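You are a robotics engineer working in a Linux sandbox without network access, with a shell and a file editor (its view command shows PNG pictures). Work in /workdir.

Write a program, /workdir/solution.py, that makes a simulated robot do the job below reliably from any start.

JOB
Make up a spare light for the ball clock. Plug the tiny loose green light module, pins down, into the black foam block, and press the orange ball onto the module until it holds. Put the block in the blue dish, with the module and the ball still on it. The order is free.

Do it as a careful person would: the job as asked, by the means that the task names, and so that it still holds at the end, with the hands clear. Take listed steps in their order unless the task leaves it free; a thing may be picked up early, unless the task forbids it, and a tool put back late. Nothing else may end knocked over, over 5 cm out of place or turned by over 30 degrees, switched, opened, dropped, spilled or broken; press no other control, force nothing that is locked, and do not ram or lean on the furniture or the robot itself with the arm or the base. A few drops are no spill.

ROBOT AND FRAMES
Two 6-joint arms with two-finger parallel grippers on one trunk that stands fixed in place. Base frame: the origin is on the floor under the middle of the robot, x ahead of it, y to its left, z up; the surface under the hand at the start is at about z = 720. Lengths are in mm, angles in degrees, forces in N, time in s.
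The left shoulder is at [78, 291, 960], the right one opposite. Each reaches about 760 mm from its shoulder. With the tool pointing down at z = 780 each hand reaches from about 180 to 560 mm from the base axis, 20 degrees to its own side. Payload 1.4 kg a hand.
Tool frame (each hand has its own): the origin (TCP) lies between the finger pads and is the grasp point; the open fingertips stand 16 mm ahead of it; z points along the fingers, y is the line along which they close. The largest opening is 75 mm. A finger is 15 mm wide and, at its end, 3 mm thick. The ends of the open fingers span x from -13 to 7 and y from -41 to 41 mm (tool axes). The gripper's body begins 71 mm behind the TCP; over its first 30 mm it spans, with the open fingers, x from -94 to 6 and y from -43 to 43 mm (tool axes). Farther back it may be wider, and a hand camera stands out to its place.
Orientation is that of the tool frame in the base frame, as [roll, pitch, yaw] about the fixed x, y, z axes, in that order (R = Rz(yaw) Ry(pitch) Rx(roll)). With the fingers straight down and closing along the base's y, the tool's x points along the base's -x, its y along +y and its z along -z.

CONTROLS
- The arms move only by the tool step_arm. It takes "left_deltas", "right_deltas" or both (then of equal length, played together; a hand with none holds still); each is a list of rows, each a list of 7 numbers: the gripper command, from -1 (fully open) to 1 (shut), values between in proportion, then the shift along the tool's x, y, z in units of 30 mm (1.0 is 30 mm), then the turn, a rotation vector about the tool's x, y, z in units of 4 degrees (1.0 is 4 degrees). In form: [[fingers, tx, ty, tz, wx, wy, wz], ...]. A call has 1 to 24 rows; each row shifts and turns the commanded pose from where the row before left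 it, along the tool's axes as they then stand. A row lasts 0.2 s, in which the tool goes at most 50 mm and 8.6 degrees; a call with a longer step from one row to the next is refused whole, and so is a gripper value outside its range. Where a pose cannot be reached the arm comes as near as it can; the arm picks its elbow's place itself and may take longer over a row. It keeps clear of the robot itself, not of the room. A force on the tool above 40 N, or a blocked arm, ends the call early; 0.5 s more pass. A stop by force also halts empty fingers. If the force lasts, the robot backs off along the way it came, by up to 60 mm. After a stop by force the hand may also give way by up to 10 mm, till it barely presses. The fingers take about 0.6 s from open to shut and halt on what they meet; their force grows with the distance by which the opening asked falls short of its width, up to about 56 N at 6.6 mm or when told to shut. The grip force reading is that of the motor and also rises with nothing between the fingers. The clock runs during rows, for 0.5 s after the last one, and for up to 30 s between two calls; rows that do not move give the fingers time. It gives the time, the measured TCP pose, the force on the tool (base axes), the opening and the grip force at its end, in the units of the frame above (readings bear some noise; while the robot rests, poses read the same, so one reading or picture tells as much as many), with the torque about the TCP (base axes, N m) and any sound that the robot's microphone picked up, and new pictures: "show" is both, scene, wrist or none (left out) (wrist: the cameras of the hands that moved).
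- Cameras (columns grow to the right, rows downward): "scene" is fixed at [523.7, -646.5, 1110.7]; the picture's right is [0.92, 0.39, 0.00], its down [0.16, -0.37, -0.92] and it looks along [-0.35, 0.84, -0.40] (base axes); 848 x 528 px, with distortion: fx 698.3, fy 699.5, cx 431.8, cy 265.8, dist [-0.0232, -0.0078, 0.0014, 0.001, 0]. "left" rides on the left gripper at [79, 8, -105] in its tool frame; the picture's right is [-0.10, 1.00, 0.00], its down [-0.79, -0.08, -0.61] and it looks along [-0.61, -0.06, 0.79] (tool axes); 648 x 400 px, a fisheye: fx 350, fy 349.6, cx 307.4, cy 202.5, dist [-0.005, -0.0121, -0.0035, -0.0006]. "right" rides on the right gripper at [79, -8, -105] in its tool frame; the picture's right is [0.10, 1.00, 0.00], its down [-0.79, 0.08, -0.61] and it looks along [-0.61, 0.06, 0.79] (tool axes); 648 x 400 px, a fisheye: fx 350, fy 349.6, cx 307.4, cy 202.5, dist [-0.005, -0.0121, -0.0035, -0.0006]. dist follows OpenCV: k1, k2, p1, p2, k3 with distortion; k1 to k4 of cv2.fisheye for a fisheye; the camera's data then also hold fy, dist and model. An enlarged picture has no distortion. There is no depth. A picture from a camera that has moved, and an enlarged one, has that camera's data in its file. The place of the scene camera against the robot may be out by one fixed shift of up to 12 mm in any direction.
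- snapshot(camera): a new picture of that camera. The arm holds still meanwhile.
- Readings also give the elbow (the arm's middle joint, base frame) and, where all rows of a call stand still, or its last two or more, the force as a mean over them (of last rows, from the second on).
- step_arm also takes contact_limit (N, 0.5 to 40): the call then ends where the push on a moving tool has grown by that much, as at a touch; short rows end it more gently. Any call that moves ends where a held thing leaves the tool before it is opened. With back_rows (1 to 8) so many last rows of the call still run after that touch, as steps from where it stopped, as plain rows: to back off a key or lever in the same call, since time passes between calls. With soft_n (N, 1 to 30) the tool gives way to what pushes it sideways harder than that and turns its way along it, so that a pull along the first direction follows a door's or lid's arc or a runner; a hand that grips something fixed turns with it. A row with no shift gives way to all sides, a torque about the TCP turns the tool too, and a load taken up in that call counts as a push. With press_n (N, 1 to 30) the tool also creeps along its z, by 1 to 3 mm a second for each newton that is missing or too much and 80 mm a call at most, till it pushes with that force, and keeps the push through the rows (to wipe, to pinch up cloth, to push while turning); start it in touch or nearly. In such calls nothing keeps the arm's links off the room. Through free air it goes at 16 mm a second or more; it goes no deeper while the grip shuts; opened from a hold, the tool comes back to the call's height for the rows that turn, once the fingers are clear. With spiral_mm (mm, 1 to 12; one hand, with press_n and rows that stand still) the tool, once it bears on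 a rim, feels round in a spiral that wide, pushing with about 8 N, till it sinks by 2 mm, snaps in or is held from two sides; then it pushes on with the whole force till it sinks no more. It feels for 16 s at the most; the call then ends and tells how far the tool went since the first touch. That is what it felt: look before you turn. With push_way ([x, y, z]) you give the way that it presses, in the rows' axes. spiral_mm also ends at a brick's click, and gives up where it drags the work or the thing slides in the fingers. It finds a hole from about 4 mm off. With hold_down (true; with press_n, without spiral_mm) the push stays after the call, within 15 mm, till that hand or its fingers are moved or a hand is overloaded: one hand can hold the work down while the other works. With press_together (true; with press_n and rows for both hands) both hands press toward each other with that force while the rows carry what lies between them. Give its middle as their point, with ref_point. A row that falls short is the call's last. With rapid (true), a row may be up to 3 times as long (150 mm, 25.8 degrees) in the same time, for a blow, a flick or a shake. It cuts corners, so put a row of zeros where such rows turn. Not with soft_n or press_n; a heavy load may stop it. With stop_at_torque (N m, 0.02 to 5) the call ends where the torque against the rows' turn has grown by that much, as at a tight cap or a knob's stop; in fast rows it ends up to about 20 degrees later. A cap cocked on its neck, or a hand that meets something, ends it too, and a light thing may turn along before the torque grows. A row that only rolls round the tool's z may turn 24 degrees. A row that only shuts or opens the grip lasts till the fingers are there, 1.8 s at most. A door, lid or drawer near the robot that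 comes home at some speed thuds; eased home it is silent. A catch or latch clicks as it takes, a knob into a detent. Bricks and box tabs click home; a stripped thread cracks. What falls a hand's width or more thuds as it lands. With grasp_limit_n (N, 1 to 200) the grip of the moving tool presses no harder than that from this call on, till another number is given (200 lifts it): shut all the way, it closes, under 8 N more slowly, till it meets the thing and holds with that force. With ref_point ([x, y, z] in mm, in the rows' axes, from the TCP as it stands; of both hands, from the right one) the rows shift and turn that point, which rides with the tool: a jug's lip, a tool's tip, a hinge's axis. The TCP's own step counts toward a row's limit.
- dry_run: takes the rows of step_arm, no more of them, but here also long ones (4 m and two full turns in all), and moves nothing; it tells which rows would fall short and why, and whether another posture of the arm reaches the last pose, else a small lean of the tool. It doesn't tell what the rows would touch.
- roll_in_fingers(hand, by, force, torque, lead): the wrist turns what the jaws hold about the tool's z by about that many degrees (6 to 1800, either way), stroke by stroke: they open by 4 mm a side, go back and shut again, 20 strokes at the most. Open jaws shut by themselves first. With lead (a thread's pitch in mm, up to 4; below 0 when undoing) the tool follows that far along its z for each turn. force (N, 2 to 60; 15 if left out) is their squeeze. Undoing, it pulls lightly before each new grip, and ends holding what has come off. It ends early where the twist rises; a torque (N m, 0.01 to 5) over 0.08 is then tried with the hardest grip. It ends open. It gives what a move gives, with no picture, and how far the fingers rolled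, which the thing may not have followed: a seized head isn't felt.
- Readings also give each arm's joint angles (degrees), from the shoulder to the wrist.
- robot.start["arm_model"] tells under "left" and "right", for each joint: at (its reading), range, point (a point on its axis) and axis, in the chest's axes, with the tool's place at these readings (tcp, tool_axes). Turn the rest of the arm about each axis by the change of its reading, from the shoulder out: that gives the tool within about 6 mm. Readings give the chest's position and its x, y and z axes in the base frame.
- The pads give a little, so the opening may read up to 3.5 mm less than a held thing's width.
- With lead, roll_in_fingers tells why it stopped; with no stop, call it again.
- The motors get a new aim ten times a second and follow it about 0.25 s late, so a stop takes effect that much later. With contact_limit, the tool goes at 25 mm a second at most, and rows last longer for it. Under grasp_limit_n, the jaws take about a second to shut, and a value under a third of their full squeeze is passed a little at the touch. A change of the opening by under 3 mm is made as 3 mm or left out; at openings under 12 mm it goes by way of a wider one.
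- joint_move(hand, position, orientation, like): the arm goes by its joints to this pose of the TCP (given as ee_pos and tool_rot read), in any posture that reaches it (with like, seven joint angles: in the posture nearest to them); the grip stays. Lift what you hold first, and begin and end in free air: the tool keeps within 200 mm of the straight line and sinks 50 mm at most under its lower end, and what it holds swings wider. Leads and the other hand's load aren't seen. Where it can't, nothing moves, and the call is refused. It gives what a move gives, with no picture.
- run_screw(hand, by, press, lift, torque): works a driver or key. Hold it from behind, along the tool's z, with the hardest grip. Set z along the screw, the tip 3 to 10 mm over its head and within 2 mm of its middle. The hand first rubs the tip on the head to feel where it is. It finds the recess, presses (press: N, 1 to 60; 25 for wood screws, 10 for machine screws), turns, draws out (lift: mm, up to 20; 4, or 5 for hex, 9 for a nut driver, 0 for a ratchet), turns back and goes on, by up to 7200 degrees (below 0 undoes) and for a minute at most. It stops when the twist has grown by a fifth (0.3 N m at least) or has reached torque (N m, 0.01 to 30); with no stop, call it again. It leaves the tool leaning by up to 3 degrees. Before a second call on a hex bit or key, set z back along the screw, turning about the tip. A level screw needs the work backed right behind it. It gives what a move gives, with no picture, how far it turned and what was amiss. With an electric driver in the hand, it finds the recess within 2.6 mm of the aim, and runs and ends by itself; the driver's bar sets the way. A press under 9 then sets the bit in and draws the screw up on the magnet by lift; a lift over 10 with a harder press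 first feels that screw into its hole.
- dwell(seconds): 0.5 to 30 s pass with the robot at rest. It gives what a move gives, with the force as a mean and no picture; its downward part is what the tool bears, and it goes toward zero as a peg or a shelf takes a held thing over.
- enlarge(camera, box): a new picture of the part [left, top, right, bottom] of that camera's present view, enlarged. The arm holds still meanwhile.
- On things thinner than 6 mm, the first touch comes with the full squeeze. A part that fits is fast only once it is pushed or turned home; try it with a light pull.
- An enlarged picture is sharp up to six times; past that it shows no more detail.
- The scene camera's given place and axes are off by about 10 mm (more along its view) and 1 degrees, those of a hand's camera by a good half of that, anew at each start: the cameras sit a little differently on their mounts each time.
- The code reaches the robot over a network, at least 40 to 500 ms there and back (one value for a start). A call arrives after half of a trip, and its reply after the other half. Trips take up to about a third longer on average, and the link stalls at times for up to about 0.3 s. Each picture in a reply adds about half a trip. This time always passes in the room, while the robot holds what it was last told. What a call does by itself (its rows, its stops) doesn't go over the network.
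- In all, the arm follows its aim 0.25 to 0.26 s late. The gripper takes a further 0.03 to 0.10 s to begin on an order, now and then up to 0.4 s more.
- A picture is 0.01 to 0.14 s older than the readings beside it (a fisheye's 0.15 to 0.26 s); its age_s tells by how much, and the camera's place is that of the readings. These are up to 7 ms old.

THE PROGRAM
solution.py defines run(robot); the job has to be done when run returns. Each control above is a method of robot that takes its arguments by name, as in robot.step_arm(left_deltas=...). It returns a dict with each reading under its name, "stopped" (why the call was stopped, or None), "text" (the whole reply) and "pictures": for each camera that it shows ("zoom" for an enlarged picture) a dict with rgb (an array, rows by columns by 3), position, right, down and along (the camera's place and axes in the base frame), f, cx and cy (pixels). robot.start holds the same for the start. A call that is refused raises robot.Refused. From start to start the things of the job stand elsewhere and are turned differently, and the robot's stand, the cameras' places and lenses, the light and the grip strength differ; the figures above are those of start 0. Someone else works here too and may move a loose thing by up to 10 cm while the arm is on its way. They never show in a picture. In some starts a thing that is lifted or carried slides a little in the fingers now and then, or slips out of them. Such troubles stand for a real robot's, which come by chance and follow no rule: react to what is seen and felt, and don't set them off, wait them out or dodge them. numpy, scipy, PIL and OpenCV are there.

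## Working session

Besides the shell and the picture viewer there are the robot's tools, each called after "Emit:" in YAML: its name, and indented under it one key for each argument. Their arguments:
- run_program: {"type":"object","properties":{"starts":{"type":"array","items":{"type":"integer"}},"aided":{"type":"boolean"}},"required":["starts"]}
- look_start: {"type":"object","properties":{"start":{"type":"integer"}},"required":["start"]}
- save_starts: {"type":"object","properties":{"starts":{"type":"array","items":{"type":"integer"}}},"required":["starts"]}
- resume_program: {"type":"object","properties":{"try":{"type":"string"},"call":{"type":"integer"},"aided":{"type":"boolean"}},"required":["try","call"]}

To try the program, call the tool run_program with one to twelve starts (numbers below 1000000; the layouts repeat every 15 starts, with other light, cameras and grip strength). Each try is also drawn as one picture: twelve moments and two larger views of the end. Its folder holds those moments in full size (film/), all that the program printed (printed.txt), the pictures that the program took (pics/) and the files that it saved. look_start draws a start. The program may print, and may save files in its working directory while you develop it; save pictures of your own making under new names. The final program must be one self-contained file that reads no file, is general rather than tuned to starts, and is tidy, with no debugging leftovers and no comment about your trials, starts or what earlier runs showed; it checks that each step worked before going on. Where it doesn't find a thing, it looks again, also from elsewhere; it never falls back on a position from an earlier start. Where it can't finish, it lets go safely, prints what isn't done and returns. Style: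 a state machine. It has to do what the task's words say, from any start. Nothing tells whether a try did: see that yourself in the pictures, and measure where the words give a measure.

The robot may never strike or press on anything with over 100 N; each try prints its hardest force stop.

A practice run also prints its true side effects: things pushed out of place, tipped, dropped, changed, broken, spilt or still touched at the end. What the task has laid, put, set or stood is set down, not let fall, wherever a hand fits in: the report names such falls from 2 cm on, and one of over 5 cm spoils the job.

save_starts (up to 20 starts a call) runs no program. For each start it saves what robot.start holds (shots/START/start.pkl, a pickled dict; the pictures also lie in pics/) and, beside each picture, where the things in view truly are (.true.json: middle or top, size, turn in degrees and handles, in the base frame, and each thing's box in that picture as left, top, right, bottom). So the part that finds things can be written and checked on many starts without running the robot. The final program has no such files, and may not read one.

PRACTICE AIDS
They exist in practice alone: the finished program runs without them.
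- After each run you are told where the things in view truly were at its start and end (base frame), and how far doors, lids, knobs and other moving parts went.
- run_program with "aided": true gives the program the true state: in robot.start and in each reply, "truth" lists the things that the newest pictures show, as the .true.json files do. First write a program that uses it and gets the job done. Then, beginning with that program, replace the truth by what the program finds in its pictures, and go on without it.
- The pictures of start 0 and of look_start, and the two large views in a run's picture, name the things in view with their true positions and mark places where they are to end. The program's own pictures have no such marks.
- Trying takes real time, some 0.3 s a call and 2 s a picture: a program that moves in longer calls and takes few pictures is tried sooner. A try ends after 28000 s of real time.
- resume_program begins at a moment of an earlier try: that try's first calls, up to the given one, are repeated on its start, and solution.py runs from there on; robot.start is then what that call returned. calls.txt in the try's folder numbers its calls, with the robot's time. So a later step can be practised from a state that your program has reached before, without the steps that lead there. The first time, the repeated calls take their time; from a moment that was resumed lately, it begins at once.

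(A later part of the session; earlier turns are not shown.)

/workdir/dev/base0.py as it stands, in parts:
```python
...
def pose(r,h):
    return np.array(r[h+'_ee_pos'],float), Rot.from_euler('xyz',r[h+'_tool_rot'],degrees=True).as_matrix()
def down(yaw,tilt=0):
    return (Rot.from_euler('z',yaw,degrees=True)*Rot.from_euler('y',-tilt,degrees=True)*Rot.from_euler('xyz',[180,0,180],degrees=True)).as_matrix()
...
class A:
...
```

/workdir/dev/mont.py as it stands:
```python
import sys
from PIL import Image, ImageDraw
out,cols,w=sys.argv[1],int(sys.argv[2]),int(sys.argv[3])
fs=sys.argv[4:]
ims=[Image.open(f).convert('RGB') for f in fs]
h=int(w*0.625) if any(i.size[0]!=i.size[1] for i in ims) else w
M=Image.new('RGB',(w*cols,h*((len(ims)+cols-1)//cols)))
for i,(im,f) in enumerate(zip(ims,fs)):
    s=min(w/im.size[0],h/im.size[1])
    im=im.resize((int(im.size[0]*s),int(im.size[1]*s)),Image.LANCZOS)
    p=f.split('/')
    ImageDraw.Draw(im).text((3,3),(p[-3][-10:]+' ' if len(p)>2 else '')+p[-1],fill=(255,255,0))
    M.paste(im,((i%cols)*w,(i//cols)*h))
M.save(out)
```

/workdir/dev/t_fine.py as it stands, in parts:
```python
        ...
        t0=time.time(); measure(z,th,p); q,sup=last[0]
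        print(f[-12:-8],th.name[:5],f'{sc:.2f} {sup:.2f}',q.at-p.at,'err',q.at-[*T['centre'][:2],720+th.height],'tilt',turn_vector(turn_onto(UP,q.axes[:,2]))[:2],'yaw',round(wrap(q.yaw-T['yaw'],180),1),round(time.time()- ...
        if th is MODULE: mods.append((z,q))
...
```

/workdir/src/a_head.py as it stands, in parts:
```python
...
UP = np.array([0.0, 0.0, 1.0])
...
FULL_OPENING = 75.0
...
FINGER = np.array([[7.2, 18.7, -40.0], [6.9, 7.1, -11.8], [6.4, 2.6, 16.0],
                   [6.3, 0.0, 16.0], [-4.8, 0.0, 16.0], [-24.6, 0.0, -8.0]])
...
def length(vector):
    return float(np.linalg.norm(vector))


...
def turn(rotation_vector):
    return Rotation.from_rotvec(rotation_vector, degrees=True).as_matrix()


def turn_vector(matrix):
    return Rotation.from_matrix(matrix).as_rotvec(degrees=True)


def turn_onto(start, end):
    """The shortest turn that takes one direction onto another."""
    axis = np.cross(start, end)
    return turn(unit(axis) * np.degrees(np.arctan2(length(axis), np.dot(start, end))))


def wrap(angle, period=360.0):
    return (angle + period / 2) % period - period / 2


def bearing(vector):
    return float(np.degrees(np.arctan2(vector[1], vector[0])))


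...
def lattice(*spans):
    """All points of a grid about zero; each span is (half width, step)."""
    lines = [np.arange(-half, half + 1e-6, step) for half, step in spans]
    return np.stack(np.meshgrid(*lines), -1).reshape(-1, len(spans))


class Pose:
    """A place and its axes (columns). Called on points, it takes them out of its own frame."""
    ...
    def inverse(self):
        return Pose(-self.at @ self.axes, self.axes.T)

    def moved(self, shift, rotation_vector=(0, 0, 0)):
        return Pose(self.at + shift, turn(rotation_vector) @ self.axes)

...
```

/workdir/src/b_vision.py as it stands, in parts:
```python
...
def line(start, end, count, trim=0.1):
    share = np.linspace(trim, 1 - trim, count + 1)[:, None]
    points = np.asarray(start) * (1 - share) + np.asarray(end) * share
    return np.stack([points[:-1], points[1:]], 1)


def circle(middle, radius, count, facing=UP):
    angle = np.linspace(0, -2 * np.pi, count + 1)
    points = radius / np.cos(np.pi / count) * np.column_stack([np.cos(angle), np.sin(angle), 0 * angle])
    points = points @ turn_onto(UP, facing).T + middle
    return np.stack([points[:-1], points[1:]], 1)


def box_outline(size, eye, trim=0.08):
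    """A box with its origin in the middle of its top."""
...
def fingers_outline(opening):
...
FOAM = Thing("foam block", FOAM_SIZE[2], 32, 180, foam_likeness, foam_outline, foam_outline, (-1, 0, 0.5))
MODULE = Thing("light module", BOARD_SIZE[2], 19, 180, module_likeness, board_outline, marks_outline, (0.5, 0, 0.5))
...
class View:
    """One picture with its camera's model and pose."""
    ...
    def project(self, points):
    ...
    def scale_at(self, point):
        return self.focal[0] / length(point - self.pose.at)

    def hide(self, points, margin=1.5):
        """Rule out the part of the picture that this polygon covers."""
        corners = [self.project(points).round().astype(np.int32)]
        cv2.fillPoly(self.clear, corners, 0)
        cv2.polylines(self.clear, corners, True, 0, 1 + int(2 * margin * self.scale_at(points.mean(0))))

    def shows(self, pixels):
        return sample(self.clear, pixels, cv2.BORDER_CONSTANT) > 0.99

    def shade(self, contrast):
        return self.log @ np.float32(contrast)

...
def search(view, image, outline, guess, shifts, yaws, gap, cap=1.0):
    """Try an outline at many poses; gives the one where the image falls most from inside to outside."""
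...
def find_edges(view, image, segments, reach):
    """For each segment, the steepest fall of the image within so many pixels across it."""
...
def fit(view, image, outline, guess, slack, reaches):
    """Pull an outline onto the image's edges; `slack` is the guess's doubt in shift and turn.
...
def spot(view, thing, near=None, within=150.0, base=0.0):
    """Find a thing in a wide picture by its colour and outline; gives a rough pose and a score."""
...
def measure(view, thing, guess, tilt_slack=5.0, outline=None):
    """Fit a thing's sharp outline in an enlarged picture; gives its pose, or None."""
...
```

View /workdir/dev/a.png

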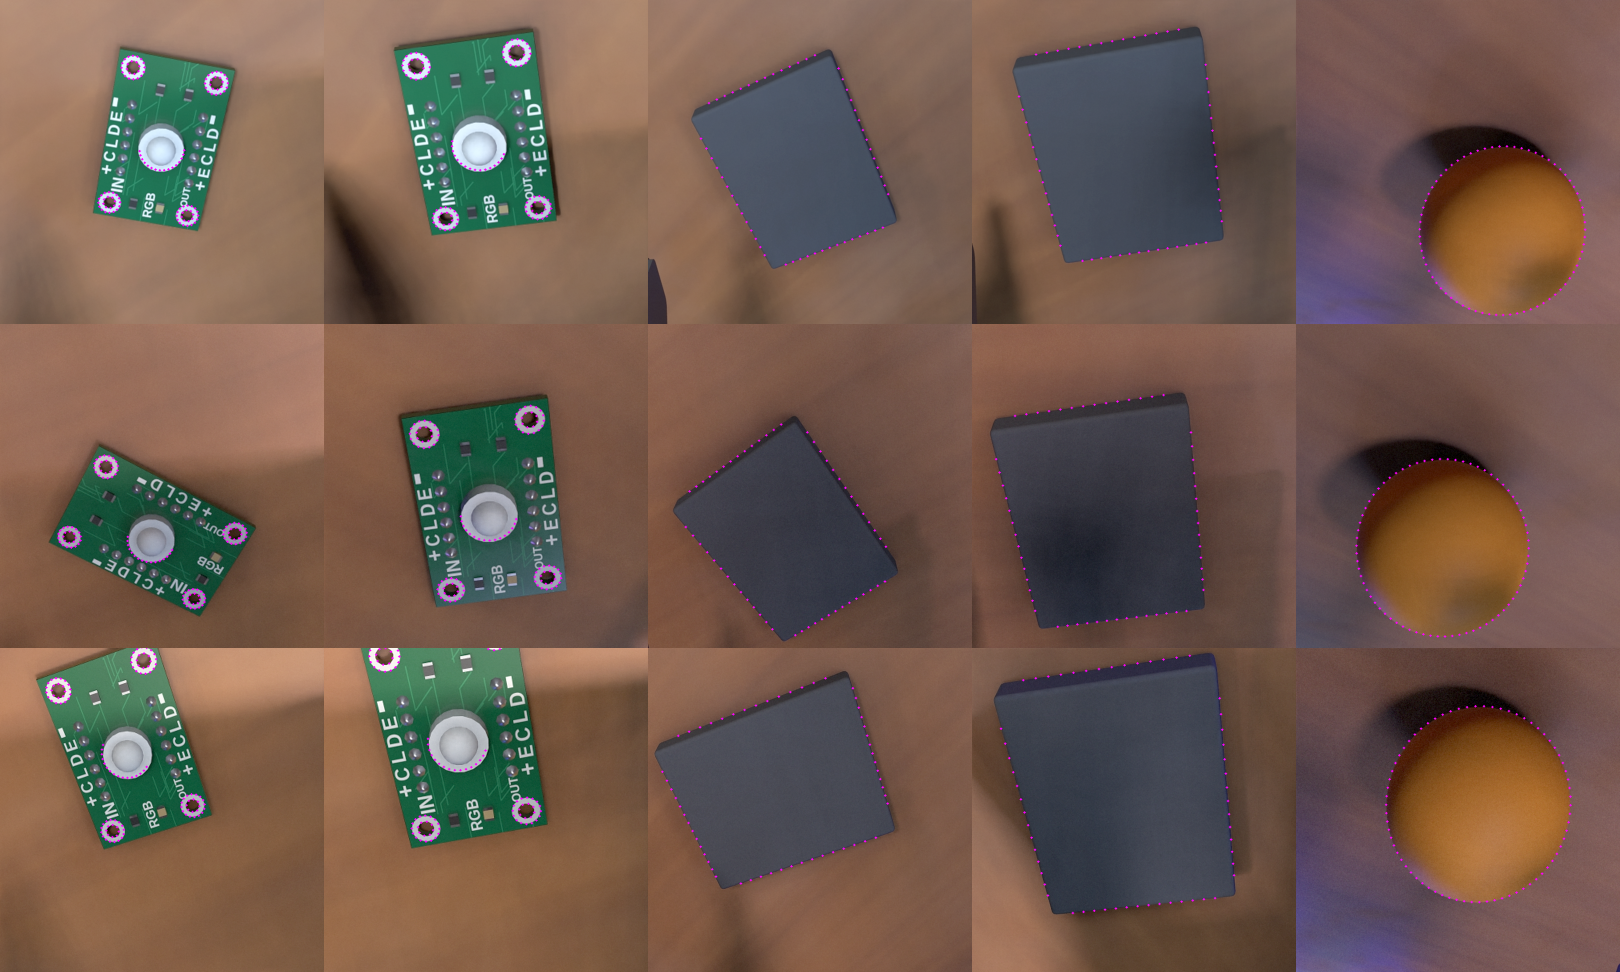

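```bash
cd /workdir; cat > dev/t_ba.py <<'EOF'
exec(open('/workdir/dev/t_fine.py').read().replace("print(f[-12","(f[-12"))
def geo(g,eye):
    b,r1,r0,cr,ch,bx,by=g; parts=[]
    for s in ((1,1),(1,-1),(-1,-1),(-1,1)):
        m=np.array([s[0]*12.4,s[1]*b,0]); parts+=[circle(m,r1,24),circle(m,r0,12)[:,::-1]]
    c=circle(ch*UP,cr,48); sel=circle(UP,1,48)[:,0,:2]@eye[:2]<0
    bo=box_outline(np.array([bx,by,0]),eye); n=np.repeat(np.array([[1,0],[0,-1],[-1,0],[0,1]]),14,0); s2=(n@eye[:2]<np.abs(n)@[15,10])
    return np.concatenate(parts+[c[sel]]),bo[s2]
g=np.array([7.4,2,1.1,4,2.3,30.5,20.3]); X=np.zeros((len(mods),6))
for reach in (8,6,4,3,3):
    Ms=[]
    for (z,q),x in zip(mods,X):
        p=q.moved(x[:3],x[3:]); e=p.inverse()(z.pose.at); A,B=geo(g,e)
        lin=np.exp(z.shade((.5,0,.5))); lin/=np.percentile(lin,99)
        a=find_edges(z,lin,p(A),reach); b=find_edges(z,z.shade((-1,.5,0)),p(B),reach*1.5)
        Ms.append((e,[np.concatenate([u,v]) for u,v in zip(a,b)]))
    def f(y):
        out=[]
        for (z,q),x,(e,(pt,n,sh,fo)) in zip(mods,y[7:].reshape(-1,6),Ms):
            out.append(np.sum((z.project(q.moved(x[:3],x[3:])(np.concatenate(geo(y[:7],e)).mean(1)))-pt)*n,1)[fo])
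        return np.concatenate(out)
    s=least_squares(f,np.r_[g,X.ravel()],loss='soft_l1',f_scale=reach/10,max_nfev=15); g=s.x[:7]; X=s.x[7:].reshape(-1,6)
    print(g.round(3).tolist(),np.median(np.abs(s.fun)))
for (z,q),x in zip(mods,X):
    p=q.moved(x[:3],x[3:]); print(p.at,turn_vector(turn_onto(UP,p.axes[:,2]))[:2])
EOF
python3 dev/t_ba.py
```

```text
[7.077, 1.956, 1.102, 3.894, 2.346, 29.965, 19.401] 0.14400027454560288
[7.075, 1.957, 1.103, 3.902, 2.328, 29.963, 19.397] 0.14355922192654896
[7.075, 1.957, 1.103, 3.902, 2.326, 29.961, 19.395] 0.1397365562875002
[7.075, 1.957, 1.103, 3.902, 2.326, 29.96, 19.394] 0.13703705888929857
[7.075, 1.957, 1.103, 3.902, 2.326, 29.96, 19.394] 0.13596388874024115
[267.82 191.31 727.2 ] [-0.61 -0.71]
[266.71 191.03 726.03] [-0.78 -0.73]
[337.31 224.83 727.2 ] [-1.49 -3.14]
[337.39 226.78 726.5 ] [-1.07 -3.29]
[368.22 190.22 727.24] [-1.06 -0.78]
[369.01 191.92 725.78] [-1.08 -0.84]
[361.77 255.66 726.57] [-2.1  -1.44]
[415.81 317.79 723.47] [-2.39 -1.26]
[385.88 216.06 726.33] [ 1.01 -0.67]
[390.22 214.29 726.97] [ 0.78 -1.1 ]
```

```bash
cd /workdir; sed -i 's/^BOARD_SIZE = .*/BOARD_SIZE = np.array([31.0, 20.0, 3.2])/; s/^RING_PLACE.*/RING_PLACE, RING_RADIUS, RING_HOLE = (12.8, 7.3), 2.04, 1.12/; s/^COLLAR_RADIUS.*/COLLAR_RADIUS, COLLAR_HEIGHT = 4.05, 2.4/' src/a_head.py
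cat > src/c_hand.py <<'EOF'
# ---------------------------------------------------------------- arms

def pointing(heading, slant=0.0):
    """Tool axes with the fingers down, slanted toward the heading, and closing across it."""
    return turn(heading * UP) @ turn([0, 180 - slant, 0])


class Hand:
    """One arm with its gripper and camera."""

    def __init__(self, robot, side):
        self.robot, self.side, self.reply = robot, side, robot.start
        self.shoulder = np.add(robot.start["arm_model"][side]["point"][0], robot.start["chest position"])
        self.lean = np.eye(3)
        self.eye = self.pose.inverse() @ View(robot.start["pictures"][side]).pose
        self.grip = -1.0

    def reading(self, name):
        return np.array(self.reply[f"{self.side}_{name}"], float)

    @property
    def pose(self):
        """The tool's pose, with the lean that the camera has seen in its readings taken out."""
        read = Rotation.from_euler("xyz", self.reading("tool_rot"), degrees=True).as_matrix()
        return Pose(self.reading("ee_pos"), self.lean @ read)

    @property
    def opening(self):
        return float(self.reading("width"))

    def facing(self, point):
        return bearing(point - self.shoulder)

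    def distance(self, point):
        return length((point - self.shoulder)[:2])

    def heading(self, pose=None):
        pose = pose or self.pose
        ahead = self.facing(pose.at)
        return ahead + wrap(bearing(pose.axes[:, 1]) - 90 - ahead)

    def play(self, rows, **options):
        for first in range(0, len(rows), 24):
            part = [[self.grip, *map(float, row)] for row in rows[first:first + 24]]
            self.reply = self.robot.step_arm(**{f"{self.side}_deltas": part}, **options)
            TRACE(self, part, options)
            if self.reply["stopped"]:
                break

    def move(self, target, speed=120.0, **options):
        """Go straight toward a pose. The command keeps its lead over the reading, so repeats close in."""
        start = self.pose
        swing = self.heading(target) - self.heading(start)
        rest = turn_vector(start.axes.T @ turn(-swing * UP) @ target.axes)
        count = int(np.ceil(max(length(target.at - start.at) / (0.2 * speed), np.hypot(swing, length(rest)) / 6, 1)))
        path = [Pose(start.at + share * (target.at - start.at),
                     self.lean.T @ turn(share * swing * UP) @ start.axes @ turn(share * rest))
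                for share in np.linspace(0, 1, count + 1)]
        steps = [before.inverse() @ after for before, after in zip(path, path[1:])]
        self.play([[*step.at / 30, *turn_vector(step.axes) / 4] for step in steps] + [[0] * 6], **options)

    def shift(self, vector, speed=60.0, **options):
        self.move(self.pose.moved(vector), speed, **options)

    def settle(self, target, tolerance=0.7, speed=60.0, tries=8):
        for _ in range(tries):
            if length(target.at - self.pose.at) < tolerance and length(turn_vector(target.axes @ self.pose.axes.T)) < 1:
                return
            self.move(target, speed)

    def open_to(self, opening):
        self.grip = float(np.clip(1 - 2 * opening / FULL_OPENING, -1, 1))
        self.play([[0] * 6] * 3)

    def shut(self, force):
        self.grip = 1.0
        self.play([[0] * 6] * 5, grasp_limit_n=force)

    def view_of(self, picture):
        view, tool = View(picture, self.pose @ self.eye), self.pose
        finger = np.vstack([[8, 30, -65], FINGER, [-60, 0, -33], [-60, 30, -70]]) + [0, self.opening / 2, 0]
        for side in (1, -1):
            view.hide(tool(finger * [1, side, 1]), 0.7)
        view.hide(tool([[-38, -80, -38], [-38, 0, -38], [-38, 80, -38], [-38, 80, -110], [-38, -80, -110]]))
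        return view

    def snapshot(self):
        return self.view_of(self.robot.snapshot(camera=self.side)["pictures"][self.side])

    def enlargement(self, point, radius):
        wide = View(self.robot.start["pictures"][self.side], self.pose @ self.eye)
        size = np.array(wide.rgb.shape[1::-1])
        half = np.clip(radius * wide.scale_at(point), 45, 150)
        middle = np.clip(wide.project(point), half, size - half)
        box = [int(edge) for edge in (*(middle - half), *(middle + half))]
        return self.robot.enlarge(camera=self.side, box=box)["pictures"]["zoom"]

    def zoom(self, point, radius):
        return self.view_of(self.enlargement(point, radius))

    def calibrate(self):
        """Find where the camera sits on the hand from where it sees the fingers."""
        view = View(self.enlargement(self.pose([0, 0, -5]), 48), self.pose @ self.eye)
        image, fingers = view.shade((-0.5, -0.3, -0.2)), fingers_outline(self.opening)
        shifts = lattice((20, 1.25), (20, 1.25), (20, 4)) @ view.pose.axes.T
        tool, _ = search(view, image, lambda eye: fingers, self.pose, shifts, [0], 1.4, 0.3)
        tool, support = fit(view, image, lambda eye: fingers, tool, np.array([9, 9, 9, 1, 1, 1]), (2.5, 1.5, 0.8, 0.5))
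        if support > 0.6:
            self.eye = tool.inverse() @ view.pose
        return support > 0.6

    def level(self, flat):
        """Take a thing that lies flat as a spirit level; gives its pose as seen after that."""
        fix = turn_onto(flat.axes[:, 2], UP)
        self.lean = fix @ self.lean
        return Pose(self.pose.at + fix @ (flat.at - self.pose.at), fix @ flat.axes)


EOF
cat > dev/dbg.py <<'EOF'
np.set_printoptions(precision=1,suppress=True,linewidth=200)
_N=[0]; _T={}
def DEBUG(v,th,outline,pose,sup):
    im=cv2.cvtColor((255*(v.rgb/255.)**.7).astype('u1'),cv2.COLOR_RGB2BGR)
    uv=v.project(pose(outline(pose.inverse()(v.pose.at))).mean(1))
    for p,s in zip(uv,v.shows(uv)):
        if np.abs(p).max()<5000: cv2.circle(im,(int(p[0]*16),int(p[1]*16)),28,(255,0,255) if s else (0,255,255),-1,cv2.LINE_AA,4)
    _N[0]+=1; cv2.imwrite(f'fit_{_N[0]:03d}.jpg',im)
    print(f'   fit{_N[0]} {th.name} sup {sup:.2f} at {pose.at} yaw {pose.yaw:.1f} tilt {pose.tilt:.1f}')
def TRUE(r):
    for o in r.get('truth') or []:
        if o['centre'][0]<690 and o['name'] in ('black foam block','light module from the foam block','ping pong ball','blue dish'):
            s=(o['centre'],o.get('yaw'),o.get('tilt'))
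            if _T.get(o['name'])!=s: print('      TRUE',o['name'][:12],*s,o.get('foot_top_z'))
            _T[o['name']]=s
def TRACE(h,part,options):
    r=h.reply
    extra={k:v for k,v in r.items() if not k.startswith(('left_','right_','chest','truth','pict','text','time','stopped')) and 'joints allow' not in k}
    d=h.lean.T@h.pose.axes@(np.sum(part,0)[1:4]*30)
    print(f" {h.side[0]} t{r['time']} d{d} at{h.pose.at} F{h.reading('wrist_force')} w{h.opening} g{h.reading('gripper_force')}",options or '',r['stopped'] or '',extra or '')
    TRUE(r)
def rel(a,b):
    p=a.inverse()@b; return f'{p.at.round(2).tolist()} rot {turn_vector(p.axes)}'
EOF
cat > dev/e1.py <<'EOF'
def look(h,th,near,base=0):
    p,s=spot(h.snapshot(),th,near,base=base)
    return h.level(measure(h.zoom(p.at,th.radius+3),th,p))
def run(robot):
    TRUE(robot.start); L=Hand(robot,'left'); R=Hand(robot,'right')
    R.move(Pose([300,-300,900],pointing(0)))
    m=np.array(_T['light module from the foam block'][0]); f=np.array(_T['black foam block'][0])
    L.grip=0.0; L.move(Pose(m+[20,-10,110],pointing(L.facing(m)))); print(L.calibrate(),L.eye.at)
    p,s=spot(L.snapshot(),MODULE,m)
    def grasp(p,h): 
        a=L.facing(p.at); return Pose(p.at+(16-3.2+h)*UP,pointing(a+wrap(p.yaw-a,180)))
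    L.move(grasp(p,25)); p=look(L,MODULE,p.at)
    L.settle(grasp(p,8)); p=look(L,MODULE,p.at); print('in tool',rel(L.pose,p))
    L.open_to(29)
    L.settle(grasp(p,3))
    for i in range(4):
        L.shift(-2*UP); q=measure(L.zoom(p.at,22),MODULE,p); print('in tool',rel(L.pose,q))
    L.shift(3*UP)
    L.shut(15); q=measure(L.zoom(p.at,22),MODULE,p); print('in tool',rel(L.pose,q)); held=L.pose.inverse()@q
    L.shift(25*UP); q=measure(L.zoom(L.pose(held.at),22),MODULE,L.pose@held); print('in tool',rel(L.pose,q)); held=L.pose.inverse()@q
    a=L.facing(f); L.move(Pose(f+turn(a*UP)@[35,0,0]+(16+22)*UP,pointing(a)),80)
    F=look(L,FOAM,f)
    def over(F,h):
        cur=L.pose@held; y=cur.yaw+wrap(F.yaw-cur.yaw,180)
        return Pose(F.at+(3.2+h)*UP,turn(y*UP))@held.inverse()
    def both(F,M):
        z=L.zoom(F.at,34); M=measure(z,MODULE,M); z.hide(M(np.array([[1,1,0],[1,-1,0],[-1,-1,0],[-1,1,0]])*[17,11,0])); F2=measure(z,FOAM,F,0.5) or F
        print('module on foam',rel(F2,M),'tool',rel(L.pose,M)); return F2,M
    L.settle(over(F,10)); F,M=both(F,L.pose@held)
    L.settle(over(F,3),0.5); F,M=both(F,L.pose@held)
    for i in range(4):
        L.shift(-2*UP); F,M=both(F,L.pose@held)
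    L.open_to(29); L.shift(20*UP); F,M=both(F,M)
    def scene():
        u,v=View(robot.start['pictures']['scene']).project(F.at); TRUE(robot.enlarge(camera='scene',box=[int(u-60),int(v-45),int(u+60),int(v+30)]))
    scene()
    L.open_to(12); L.settle(grasp(M,3.2+7),0.5); F,M=both(F,M); L.settle(grasp(M,3.2+3),0.5)
    for i in range(10):
        L.shift(-3*UP); F,M=both(F,M)
    scene()
    L.shift(45*UP); L.open_to(29); F,M=both(F,M); scene()
EOF
cat src/a_head.py dev/dbg.py src/b_vision.py src/c_hand.py dev/e1.py > solution.py
```

```text
(no output)
```

Emit:
run_program:
  starts: [0]
  aided: true

```text
start 0: the program ran to its end; ended at 89 s after 107 calls; force stops 0; side effects: none; picture: runs/006_start0/film.png
truly, at the start (base frame, mm): black foam block middle [396.0, 63.0, 724.0], turned -21.0 degrees; light module from the foam block middle [271.0, 194.0, 724.0], turned 134.0 degrees; blue dish middle [351.0, -160.0, 731.0], turned -145.0 degrees; ping pong ball middle [480.0, -40.0, 740.0], turned -90.0 degrees; tester contact slider middle [497.0, 279.0, 745.0], slid to -0.0 (shut 0.0, open 12.0); cell tester middle [515.0, 310.0, 733.0], turned -90.0 degrees; green carrier board middle [545.0, -355.0, 757.0], turned -86.0 degrees; sleeve offcut middle [622.0, -240.0, 757.0], turned -98.0 degrees; offcut tin middle [635.0, -245.0, 761.0], turned -84.0 degrees; alkaline cell middle [468.0, 440.0, 729.0], turned -90.0 degrees; alkaline cell middle [488.0, 440.0, 729.0], turned -90.0 degrees; small cell tray middle [500.0, 440.0, 726.0], turned -90.0 degrees; rechargeable cell middle [508.0, 440.0, 729.0], turned -90.0 degrees; rechargeable cell middle [528.0, 440.0, 729.0], turned -90.0 degrees
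truly, at the end (base frame, mm): black foam block middle [394.0, 65.0, 724.0], turned -21.0 degrees; light module from the foam block middle [394.0, 65.0, 732.0], turned 159.0 degrees; blue dish middle [351.0, -160.0, 731.0], turned -145.0 degrees; ping pong ball middle [480.0, -40.0, 740.0], turned -90.0 degrees; tester contact slider middle [497.0, 279.0, 745.0], slid to -0.0 (shut 0.0, open 12.0); cell tester middle [515.0, 310.0, 733.0], turned -90.0 degrees; green carrier board middle [545.0, -355.0, 757.0], turned -86.0 degrees; yellow jumper wire middle [701.0, -6.0, 749.0]; blue jumper wire middle [702.0, -9.0, 753.0]; white jumper wire middle [705.0, -13.0, 756.0]; sleeve offcut middle [622.0, -240.0, 757.0], turned -98.0 degrees; ping pong ball middle [753.0, 8.0, 755.0], turned -104.0 degrees; soldering iron middle [641.0, -465.0, 787.0], turned 0.0 degrees; offcut tin middle [635.0, -245.0, 761.0], turned -84.0 degrees; clock breadboard middle [765.0, -4.0, 726.0], turned -104.0 degrees; ping pong ball middle [765.0, 58.0, 755.0], turned -104.0 degrees
truly, parts that move: tester contact slider slides from 0 (shut) to 12 (open) mm: -0 at the start, -0 to -0 on the way, -0 at the end
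[1.69, -1.95, 18.32] rot [179.8   0.2  -1.8]
 l t80.5 d[ 0. -0. -3.] at[393.8  57.2 748.9] F[-4.8  3.6  6.9] w11.2 g0.1   
      TRUE black foam b [396.0, 63.0, 723.0] -21.0 0 [719.0, 728.0]
   fit36 light module sup 0.85 at [391.7  55.7 730.6] yaw 161.7 tilt 0.7
   fit37 foam block sup 1.00 at [392.7  55.4 725.8] yaw 162.0 tilt 1.3
module on foam [1.16, 0.01, 4.76] rot [ 0.2  0.6 -0.3] tool [1.67, -1.96, 18.33] rot [179.7   0.2  -1.8]
 l t81.7 d[ 0. -0. -3.] at[394.8  56.5 746.9] F[-1.   1.   7.6] w11.2 g0.4   
      TRUE light module [396.0, 63.0, 731.0] 159.0 0 [727.0, 735.0]
   fit38 light module sup 0.80 at [392.4  56.4 730.7] yaw 161.7 tilt 0.5
   fit39 foam block sup 1.00 at [393.4  56.1 726. ] yaw 162.1 tilt 1.3
module on foam [1.14, -0.02, 4.72] rot [ 0.5  0.9 -0.3] tool [2.42, -0.73, 16.16] rot [180.    0.2  -1.6]
 l t82.9 d[ 0. -0. -3.] at[394.9  56.5 746.7] F[-3.8  2.3  7.9] w11.2 g0.2   
   fit40 light module sup 0.79 at [392.5  56.4 730.6] yaw 161.7 tilt 0.5
   fit41 foam block sup 1.00 at [393.5  56.1 725.8] yaw 162.1 tilt 1.2
module on foam [1.12, -0.01, 4.68] rot [ 0.5  0.9 -0.4] tool [2.42, -0.72, 16.13] rot [-180.    -0.2    1.5]
 l t84.1 d[ 0. -0. -3.] at[394.9  56.1 746.5] F[-1.3  1.8  9. ] w11.2 g0.0   
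   fit42 light module sup 0.80 at [392.5  56.  730.4] yaw 161.7 tilt 0.5
   fit43 foam block sup 1.00 at [393.5  55.7 725.6] yaw 162.1 tilt 1.2
module on foam [1.15, -0.01, 4.74] rot [ 0.4  0.9 -0.3] tool [2.43, -0.72, 16.09] rot [179.9   0.2  -1.6]
 l t85.3 d[ 0. -0. -3.] at[395.2  56.4 746.2] F[-2.7  2.5 10.1] w11.2 g0.2   
      TRUE black foam b [397.0, 63.0, 723.0] -21.0 0 [719.0, 727.0]
      TRUE light module [397.0, 63.0, 731.0] 159.0 0 [727.0, 735.0]
   fit44 light module sup 0.80 at [392.8  56.3 730.1] yaw 161.7 tilt 0.5
   fit45 foam block sup 1.00 at [393.8  56.  725.3] yaw 162.1 tilt 1.3
module on foam [1.14, -0.01, 4.7] rot [ 0.4  0.9 -0.3] tool [2.42, -0.73, 16.11] rot [179.9   0.2  -1.6]
 l t87.2 d[ 1.2 -0.7 45. ] at[389.1  60.6 757.4] F[ 0.1 -0.9 -3.4] w11.2 g0.1   
      TRUE black foam b [394.0, 65.0, 724.0] -21.0 0 [720.0, 728.0]
      TRUE light module [394.0, 65.0, 732.0] 159.0 0 [728.0, 736.0]
 l t88.8 d[0. 0. 0.] at[389.6  60.1 757.6] F[ 0.   0.5 -2.9] w29.2 g0.0   
   fit46 light module sup 1.00 at [390.6  58.6 732.9] yaw 162.0 tilt 0.8
   fit47 foam block sup 1.00 at [391.6  58.2 727.9] yaw 162.0 tilt 1.3
module on foam [1.22, -0.03, 5.01] rot [-0.3  0.6 -0.1] tool [-1.76, -1.2, 24.66] rot [179.7  -0.2   0.3]
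```

```bash
cd /workdir/runs/006_start0; grep -v "   fit" printed.txt | cut -c1-150 | sed -n '1,200p' | awk 'NR>8' | head -75; ls pics | grep zoom.png | tail -4; python3 /workdir/dev/mont.py /workdir/dev/a.png 3 560 fit_008.jpg fit_021.jpg fit_044.jpg $(for f in pics/*zoom.json; do grep -q "523.7" $f && echo ${f%.json}.png; done)
```

```text
 l t8.3 d[  0.4   0.1 -24.3] at[266.9 190.3 743.1] F[ 0.5 -0.1  2.4] w38.1 g0.0   
in tool [-0.66, 0.15, 21.31] rot [-179.7    0.6    0.2]
 l t10.0 d[0. 0. 0.] at[266.1 190.7 743. ] F[-0.4  1.3  2. ] w29.1 g0.1   
 l t11.0 d[ 1.5 -0.7 -5.4] at[265.5 191.3 737.3] F[-2.4  1.6  1.7] w29.1 g0.1   
 l t11.9 d[ 2.1 -1.3  0.3] at[267.  190.6 737.1] F[-1.8  0.7  0.8] w29.1 g0.0   
 l t12.9 d[ 0.6 -0.6  0.5] at[269.1 189.  737.4] F[-2.4  1.5  0.8] w29.1 g0.1   
 l t13.9 d[-1.5  1.   0.2] at[269.3 189.  737.5] F[-0.5 -0.8  1. ] w29.1 g0.0   
 l t14.9 d[-1.7  1.   0.1] at[266.9 190.1 737. ] F[ 2.5 -1.2 -0.9] w29.1 g0.1   
 l t15.8 d[ 0.7 -0.1  0.6] at[267.  190.4 736.9] F[ 1.4 -0.2  0.2] w29.1 g0.0   
 l t16.8 d[ 0.6 -0.4  0.7] at[266.9 190.6 737. ] F[ 0.8 -0.3 -0.9] w29.1 g0.1   
 l t17.8 d[ 0.7 -0.6  0.6] at[266.3 191.  737.4] F[-1.   0.  -1.3] w29.1 g0.0   
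 l t18.8 d[ 0. -0. -2.] at[267.1 190.2 737.2] F[-1.6  0.2  1.3] w29.1 g0.1   
in tool [-0.36, 0.61, 15.47] rot [179.9  -0.1   0.2]
 l t20.0 d[ 0. -0. -2.] at[267.9 189.6 735.9] F[-1.3  1.7  1.5] w29.1 g0.0   
in tool [0.66, 0.41, 13.82] rot [179.9  -0.1  -0. ]
 l t21.2 d[ 0.  0. -2.] at[268.1 189.6 735.4] F[-1.1  0.9  5.4] w29.1 g0.2   
in tool [0.74, 0.39, 13.51] rot [179.9  -0.1  -0. ]
 l t22.4 d[-0.  0. -2.] at[267.8 189.3 735.2] F[-2.   1.7  6. ] w29.1 g0.1   
in tool [0.67, 0.35, 13.7] rot [179.9  -0.1   0.1]
 l t23.6 d[0. 0. 3.] at[267.6 189.2 735.5] F[-1.3  2.3  3.2] w29.1 g0.0   
 l t25.8 d[0. 0. 0.] at[267.8 189.2 735.5] F[-2.   1.3  2. ] w19.4 g12.8 {'grasp_limit_n': 15}  
in tool [0.85, 0.02, 13.76] rot [179.9  -0.1   0.1]
 l t27.4 d[ 0.3 -0.1 25. ] at[265.1 191.2 755.2] F[ 0.9 -1.4 -1.6] w19.4 g12.8   
      TRUE light module [268.0, 195.0, 743.0] 134.0 1 [739.0, 747.0]
in tool [0.91, 0.06, 13.58] rot [179.9  -0.    0.2]
 l t31.2 d[ 169.9 -135.6   13.3] at[428.4  41.9 772.5] F[ 1.4 -1.2  0.2] w19.4 g12.3   
      TRUE light module [432.0, 48.0, 758.0] 142.0 1 [754.0, 763.0]
 l t33.1 d[-38.3   6.5 -16.2] at[389.5  55.6 746.2] F[ 5.  -4.1 -2.4] w19.4 g12.8   
      TRUE light module [391.0, 61.0, 732.0] 159.0 1 [728.0, 737.0]
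 l t34.1 d[ 2.6 -0.5  8.9] at[392.1  54.3 754. ] F[ 4.6 -3.9 -2. ] w19.4 g12.6   
      TRUE light module [393.0, 60.0, 740.0] 159.0 0 [736.0, 744.0]
 l t35.0 d[0.1 0.6 1.1] at[392.1  55.9 754.4] F[ 3.7 -2.8 -2.2] w19.4 g12.2   
      TRUE light module [394.0, 61.0, 740.0] 159.0 0 [736.0, 744.0]
 l t36.0 d[ 0.1 -1.   0.7] at[392.   55.6 754.8] F[ 2.1 -1.9 -1.8] w19.4 g12.8   
      TRUE light module [394.0, 61.0, 741.0] 159.0 1 [737.0, 745.0]
 l t37.0 d[ 0.2 -0.7  0.3] at[392.8  54.9 756.6] F[ 0.7 -1.8 -1.1] w19.4 g12.9   
      TRUE light module [395.0, 61.0, 743.0] 159.0 1 [738.0, 747.0]
 l t38.0 d[-0.6  0.  -1.5] at[393.1  54.4 756.4] F[ 3.5 -2.3 -1.4] w19.4 g12.6   
      TRUE light module [395.0, 60.0, 742.0] 159.0 1 [738.0, 747.0]
 l t39.0 d[-0.9  0.5 -1.3] at[392.7  54.9 755.3] F[ 3.1 -2.8 -1.1] w19.4 g12.8   
      TRUE light module [395.0, 61.0, 741.0] 159.0 1 [737.0, 745.0]
module on foam [1.5, 2.58, 13.82] rot [ 0.2 -0.  -0.1] tool [1.08, 0.01, 13.36] rot [-180.    -0.1    0.2]
 l t40.2 d[ 2.1  2.  -7.4] at[394.2  54.5 755.6] F[-3.2  2.3  0.7] w19.4 g12.4   
      TRUE light module [396.0, 60.0, 742.0] 159.0 1 [738.0, 746.0]
 l t41.2 d[ 0.6  2.4 -7.7] at[396.8  55.8 749.2] F[-2.9  2.4  0.9] w19.4 g12.2   
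      TRUE light module [399.0, 61.0, 736.0] 159.0 1 [732.0, 740.0]
 l t42.2 d[-2.   1.1 -1.3] at[395.8  56.4 747.6] F[-0.9  0.5  1.2] w19.4 g12.1   
      TRUE light module [398.0, 62.0, 734.0] 159.0 1 [730.0, 739.0]
 l t43.1 d[-1.   0.5  0.3] at[394.6  57.5 746.2] F[-0.4  0.6  1.2] w19.4 g12.5   
      TRUE light module [396.0, 63.0, 733.0] 159.0 1 [729.0, 737.0]
 l t44.1 d[ 0.2 -0.6  1.7] at[393.4  58.  746.5] F[-3.1  2.   0.9] w19.4 g11.8   
      TRUE light module [395.0, 64.0, 733.0] 159.0 0 [729.0, 737.0]
 l t45.1 d[ 1.4 -1.1  1.4] at[396.4  56.  749.2] F[-4.5  2.4  0.7] w19.4 g12.1   
      TRUE light module [399.0, 61.0, 736.0] 159.0 1 [732.0, 740.0]
 l t46.0 d[-1.6  0.9 -1.3] at[396.4  56.  748.7] F[ 0.7 -1.1  1.6] w19.4 g13.0   
      TRUE light module [398.0, 61.0, 735.0] 159.0 1 [731.0, 739.0]
 l t47.0 d[-1.6  0.9 -0.8] at[392.7  58.3 745.4] F[ 2.2 -2.   0.5] w19.4 g12.5   {'heard': 'snap'}
      TRUE light module [395.0, 64.0, 732.0] 159.0 0 [728.0, 736.0]
module on foam [2.87, -0.45, 4.92] rot [ 0.   0.1 -0.2] tool [1.12, 0.03, 13.25] rot [180.    0.1  -0.2]
 l t48.2 d[ 0. -0. -2.] at[392.8  58.  745.2] F[ 2.2 -1.4  1. ] w19.4 g12.5   
      TRUE black foam b [395.0, 63.0, 724.0] -21.0 0 [720.0, 728.0]
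module on foam [2.01, -0.24, 4.79] rot [ 0.   0.4 -0.2] tool [1.12, 0.04, 13.26] rot [180.    0.1  -0.2]
 l t49.5 d[ 0. -0. -2.] at[393.   57.9 745. ] F[-0.6  1.   1.9] w19.4 g12.1   
      TRUE black foam b [395.0, 64.0, 724.0] -21.0 0 [720.0, 728.0]
module on foam [1.13, -0.01, 4.77] rot [ 0.   0.5 -0.2] tool [1.12, 0.04, 13.21] rot [179.9   0.1  -0.2]
 l t50.7 d[-0.  0. -2.] at[393.2  58.1 744.8] F[ 0.8 -1.2  2.4] w19.4 g12.4   
module on foam [1.13, -0.02, 4.77] rot [ 0.1  0.6 -0.2] tool [1.07, 0.02, 13.36] rot [180.    0.   -0.1]
 l t51.9 d[ 0. -0. -2.] at[393.1  58.2 744.3] F[-2.9  1.3  4.9] w19.4 g12.5   
module on foam [1.17, -0.02, 4.81] rot [ 0.1  0.6 -0.3] tool [1.14, 0.05, 13.2] rot [180.    0.1  -0.2]
 l t53.5 d[0. 0. 0.] at[393.8  56.8 744.8] F[ 3.8 -2.9  2.9] w29.2 g0.0   
      TRUE black foam b [396.0, 66.0, 724.0] -21.0 0 [720.0, 728.0]
      TRUE light module [396.0, 66.0, 732.0] 159.0 0 [728.0, 736.0]
 l t54.7 d[ 0.3 -0.2 20. ] at[389.5  59.6 749.3] F[ 3.8 -3.2 -2.4] w29.2 g0.0   
module on foam [1.26, -0.01, 4.97] rot [-0.2  0.5 -0.1] tool [-3.42, 2.82, 16.46] rot [179.6   0.4   0.8]
 l t57.5 d[0. 0. 0.] at[388.8  59.7 750.9] F[ 2.  -2.1 -0.5] w11.2 g0.1   
116_zoom.png
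117_zoom.png
121_zoom.png
122_zoom.png
```

View /workdir/dev/a.png

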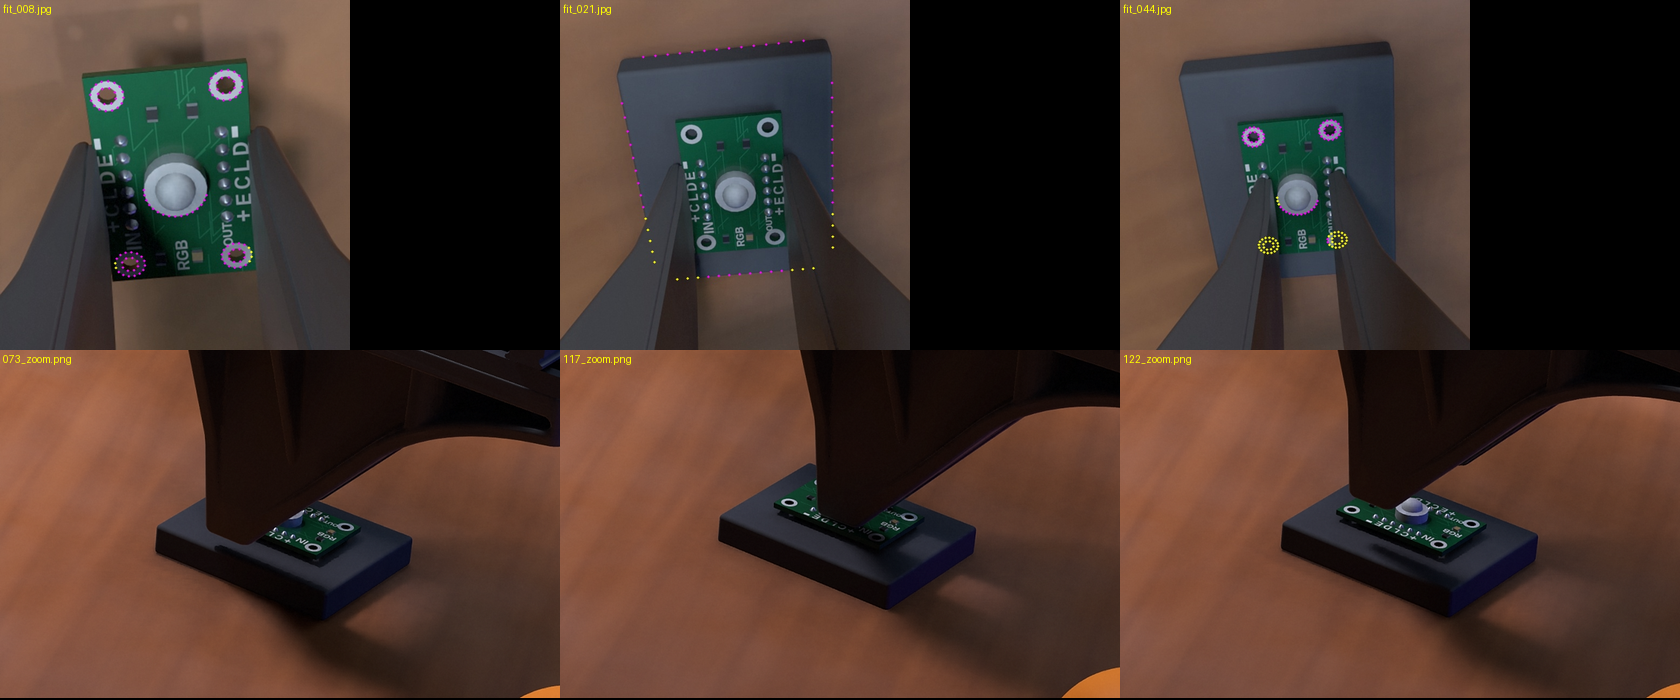

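```bash
cd /workdir; grep -c heard runs/006_start0/printed.txt; cat dev/base0.py > solution.py; cat >> solution.py <<'EOF'
def run(robot):
    global print
    print=lambda *a,**k:None
    L,R=A(robot,'left'),A(robot,'right'); rng=np.random.default_rng(1); D=[]
    R.go([300,-300,900],down(0))
    for a,p0,R0 in ((L,[380,30,830],down(-40)),(R,[380,0,830],down(40,30))):
        def go(p,Q,**k):
            r=a.go(p,Q,extra=1,**k); D.append((a.h,a.p.copy(),a.R.copy(),{k:v for k,v in r.items() if k.startswith(a.h) or k=='time'}))
        go(p0,R0)
        for i in range(14):
            tgt=np.array(p0)+rng.uniform(-12,12,3); n=rng.integers(1,9); d=(tgt-a.p)/n; w=rng.normal(0,.3,3)
            for k in range(n): go(a.p+d,Rot.from_rotvec(np.radians(w)).as_matrix()@a.R)
            go(a.p,a.R)
            if i%4==3: go(a.p,a.R,g=-a.g*.9)
        a.go([300,300 if a is L else -300,900],down(0))
    pickle.dump((D,robot.start['arm_model']),open('log.pkl','wb'))
EOF
```

```text
1
```

Emit:
run_program:
  starts: [0,7]
  aided: true

```text
start 0: the program ran to its end; ended at 189 s after 180 calls; force stops 0; side effects: none; picture: runs/007_start0/film.png
truly, at the start (base frame, mm): black foam block middle [396.0, 63.0, 724.0], turned -21.0 degrees; light module from the foam block middle [271.0, 194.0, 724.0], turned 134.0 degrees; blue dish middle [351.0, -160.0, 731.0], turned -145.0 degrees; ping pong ball middle [480.0, -40.0, 740.0], turned -90.0 degrees; tester contact slider middle [497.0, 279.0, 745.0], slid to -0.0 (shut 0.0, open 12.0); cell tester middle [515.0, 310.0, 733.0], turned -90.0 degrees; green carrier board middle [545.0, -355.0, 757.0], turned -86.0 degrees; sleeve offcut middle [622.0, -240.0, 757.0], turned -98.0 degrees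; offcut tin middle [635.0, -245.0, 761.0], turned -84.0 degrees; alkaline cell middle [468.0, 440.0, 729.0], turned -90.0 degrees; alkaline cell middle [488.0, 440.0, 729.0], turned -90.0 degrees; small cell tray middle [500.0, 440.0, 726.0], turned -90.0 degrees; rechargeable cell middle [508.0, 440.0, 729.0], turned -90.0 degrees; rechargeable cell middle [528.0, 440.0, 729.0], turned -90.0 degrees
truly, at the end (base frame, mm): black foam block middle [396.0, 63.0, 724.0], turned -21.0 degrees; light module from the foam block middle [271.0, 194.0, 724.0], turned 134.0 degrees; blue dish middle [351.0, -160.0, 731.0], turned -145.0 degrees; tester contact slider middle [497.0, 279.0, 745.0], slid to -0.0 (shut 0.0, open 12.0); cell tester middle [515.0, 310.0, 733.0], turned -90.0 degrees; alkaline cell middle [468.0, 440.0, 729.0], turned -90.0 degrees; green carrier board middle [545.0, -355.0, 757.0], turned -86.0 degrees; alkaline cell middle [488.0, 440.0, 729.0], turned -90.0 degrees; small cell tray middle [500.0, 440.0, 726.0], turned -90.0 degrees; rechargeable cell middle [508.0, 440.0, 729.0], turned -90.0 degrees; rechargeable cell middle [528.0, 440.0, 729.0], turned -90.0 degrees; ping pong ball middle [480.0, -40.0, 740.0], turned -90.0 degrees; sleeve offcut middle [622.0, -240.0, 757.0], turned -98.0 degrees; sponge middle [500.0, 555.0, 736.0]; offcut tin middle [635.0, -245.0, 761.0], turned -84.0 degrees; soldering iron middle [641.0, -465.0, 787.0], turned 0.0 degrees
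truly, parts that move: tester contact slider slides from 0 (shut) to 12 (open) mm: -0 at the start, -0 to -0 on the way, -0 at the end

start 7: the program ran to its end; ended at 185 s after 180 calls; force stops 0; side effects: none; picture: runs/007_start7/film.png
truly, at the start (base frame, mm): black foam block middle [410.0, -49.0, 724.0], turned 163.0 degrees; light module from the foam block middle [316.0, 189.0, 724.0], turned -94.0 degrees; blue dish middle [284.0, -76.0, 731.0], turned -145.0 degrees; ping pong ball middle [480.0, -40.0, 740.0], turned -90.0 degrees; tester contact slider middle [497.0, 279.0, 745.0], slid to -0.0 (shut 0.0, open 12.0); cell tester middle [515.0, 310.0, 733.0], turned -90.0 degrees; green carrier board middle [545.0, -355.0, 757.0], turned -86.0 degrees; offcut tin middle [635.0, -245.0, 761.0], turned -84.0 degrees; alkaline cell middle [468.0, 440.0, 729.0], turned -90.0 degrees; alkaline cell middle [488.0, 440.0, 729.0], turned -90.0 degrees
truly, at the end (base frame, mm): black foam block middle [410.0, -49.0, 724.0], turned 163.0 degrees; light module from the foam block middle [316.0, 189.0, 724.0], turned -94.0 degrees; blue dish middle [284.0, -76.0, 731.0], turned -145.0 degrees; tester contact slider middle [497.0, 279.0, 745.0], slid to -0.0 (shut 0.0, open 12.0); cell tester middle [515.0, 310.0, 733.0], turned -90.0 degrees; alkaline cell middle [468.0, 440.0, 729.0], turned -90.0 degrees; green carrier board middle [545.0, -355.0, 757.0], turned -86.0 degrees; alkaline cell middle [488.0, 440.0, 729.0], turned -90.0 degrees; small cell tray middle [500.0, 440.0, 726.0], turned -90.0 degrees; rechargeable cell middle [508.0, 440.0, 729.0], turned -90.0 degrees; rechargeable cell middle [528.0, 440.0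, 729.0], turned -90.0 degrees; ping pong ball middle [480.0, -40.0, 740.0], turned -90.0 degrees; sponge middle [500.0, 555.0, 736.0]; offcut tin middle [635.0, -245.0, 761.0], turned -84.0 degrees; soldering iron middle [641.0, -465.0, 787.0], turned 0.0 degrees; soldering iron cord middle [539.0, -586.0, 760.0]
truly, parts that move: tester contact slider slides from 0 (shut) to 12 (open) mm: -0 at the start, -0 to -0 on the way, -0 at the end
```

```bash
cd /workdir; cat > dev/sysid.py <<'EOF'
import pickle,numpy as np,cv2,sys
from scipy.spatial.transform import Rotation as Rot
from scipy.optimize import least_squares
idx=[0,1,3,4,5,6]
def fk(m,x):
    R=np.eye(3); t=np.zeros(3)
    for i,q in zip(idx,x):
        a=np.array(m['axis'][i]); a/=np.linalg.norm(a); p=np.array(m['point'][i])
        Ri=Rot.from_rotvec(a*np.radians(q-m['at'][i])).as_matrix(); t=t+R@(p-Ri@p); R=R@Ri
    return R@np.array(m['tcp'])+t+[0,0,960], R@np.array(m['tool_axes']).T
def ik(m,p,R,x0):
    def f(x):
        pp,RR=fk(m,x); return np.r_[pp-p,200*Rot.from_matrix(RR@R.T).as_rotvec()]
    return least_squares(f,x0).x
if __name__=='__main__':
  out=[];S={}
  for s in (0,7):
    D,M=pickle.load(open(f'/workdir/runs/007_start{s}/log.pkl','rb'))
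    for h in ('left','right'):
        C=[];Q=[]
        for hh,p,R,r in D:
            if hh!=h: continue
            q=np.array(r[h+'_joint angles'])[idx]; C.append(ik(M[h],p,R,q)); Q.append(ik(M[h],r[h+'_ee_pos'],Rot.from_euler('xyz',r[h+'_tool_rot'],degrees=True).as_matrix(),q))
        C=np.array(C);Q=np.array(Q); S[s,h]=(C,Q)
        print(s,h,'lead min',(C-Q).min(0).round(2),'max',(C-Q).max(0).round(2))
        im=np.full((6*170,900,3),255,'u1')
        for j in range(6):
            m=C[:,j].mean(); k=75/np.abs(C[:,j]-m).max()
            for A,col in ((C,(0,0,255)),(Q,(255,0,0))):
                pts=np.c_[10+np.arange(len(A))*10,85+170*j-k*(A[:,j]-m)].astype('i4'); cv2.polylines(im,[pts],False,col,1,cv2.LINE_AA)
            pts=np.c_[10+np.arange(len(A))*10,85+170*j-70*(C-Q)[:,j]].astype('i4')
            for p in pts: cv2.circle(im,tuple(p.tolist()),2,(0,140,0),-1)
            cv2.line(im,(0,85+170*j),(900,85+170*j),(200,200,200))
        out.append(im)
  pickle.dump(S,open('/workdir/dev/sysid.pkl','wb'))
  cv2.imwrite('/workdir/dev/a.png',np.hstack([out[0],out[3]]))
EOF
python3 dev/sysid.py
```

```text
0 left lead min [-0.31 -1.1  -1.14 -0.5  -0.45 -0.52] max [0.4  1.22 0.55 0.9  0.48 0.52]
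0 right lead min [-0.47 -1.04 -1.03 -0.9  -0.71 -0.58] max [0.4  0.91 0.96 0.9  0.71 0.59]
7 left lead min [-0.35 -1.4  -1.15 -0.82 -0.65 -0.83] max [0.28 1.07 0.97 0.96 0.51 0.51]
7 right lead min [-0.58 -0.99 -1.06 -0.92 -0.68 -0.53] max [0.4  0.94 0.69 0.86 0.69 0.73]
```

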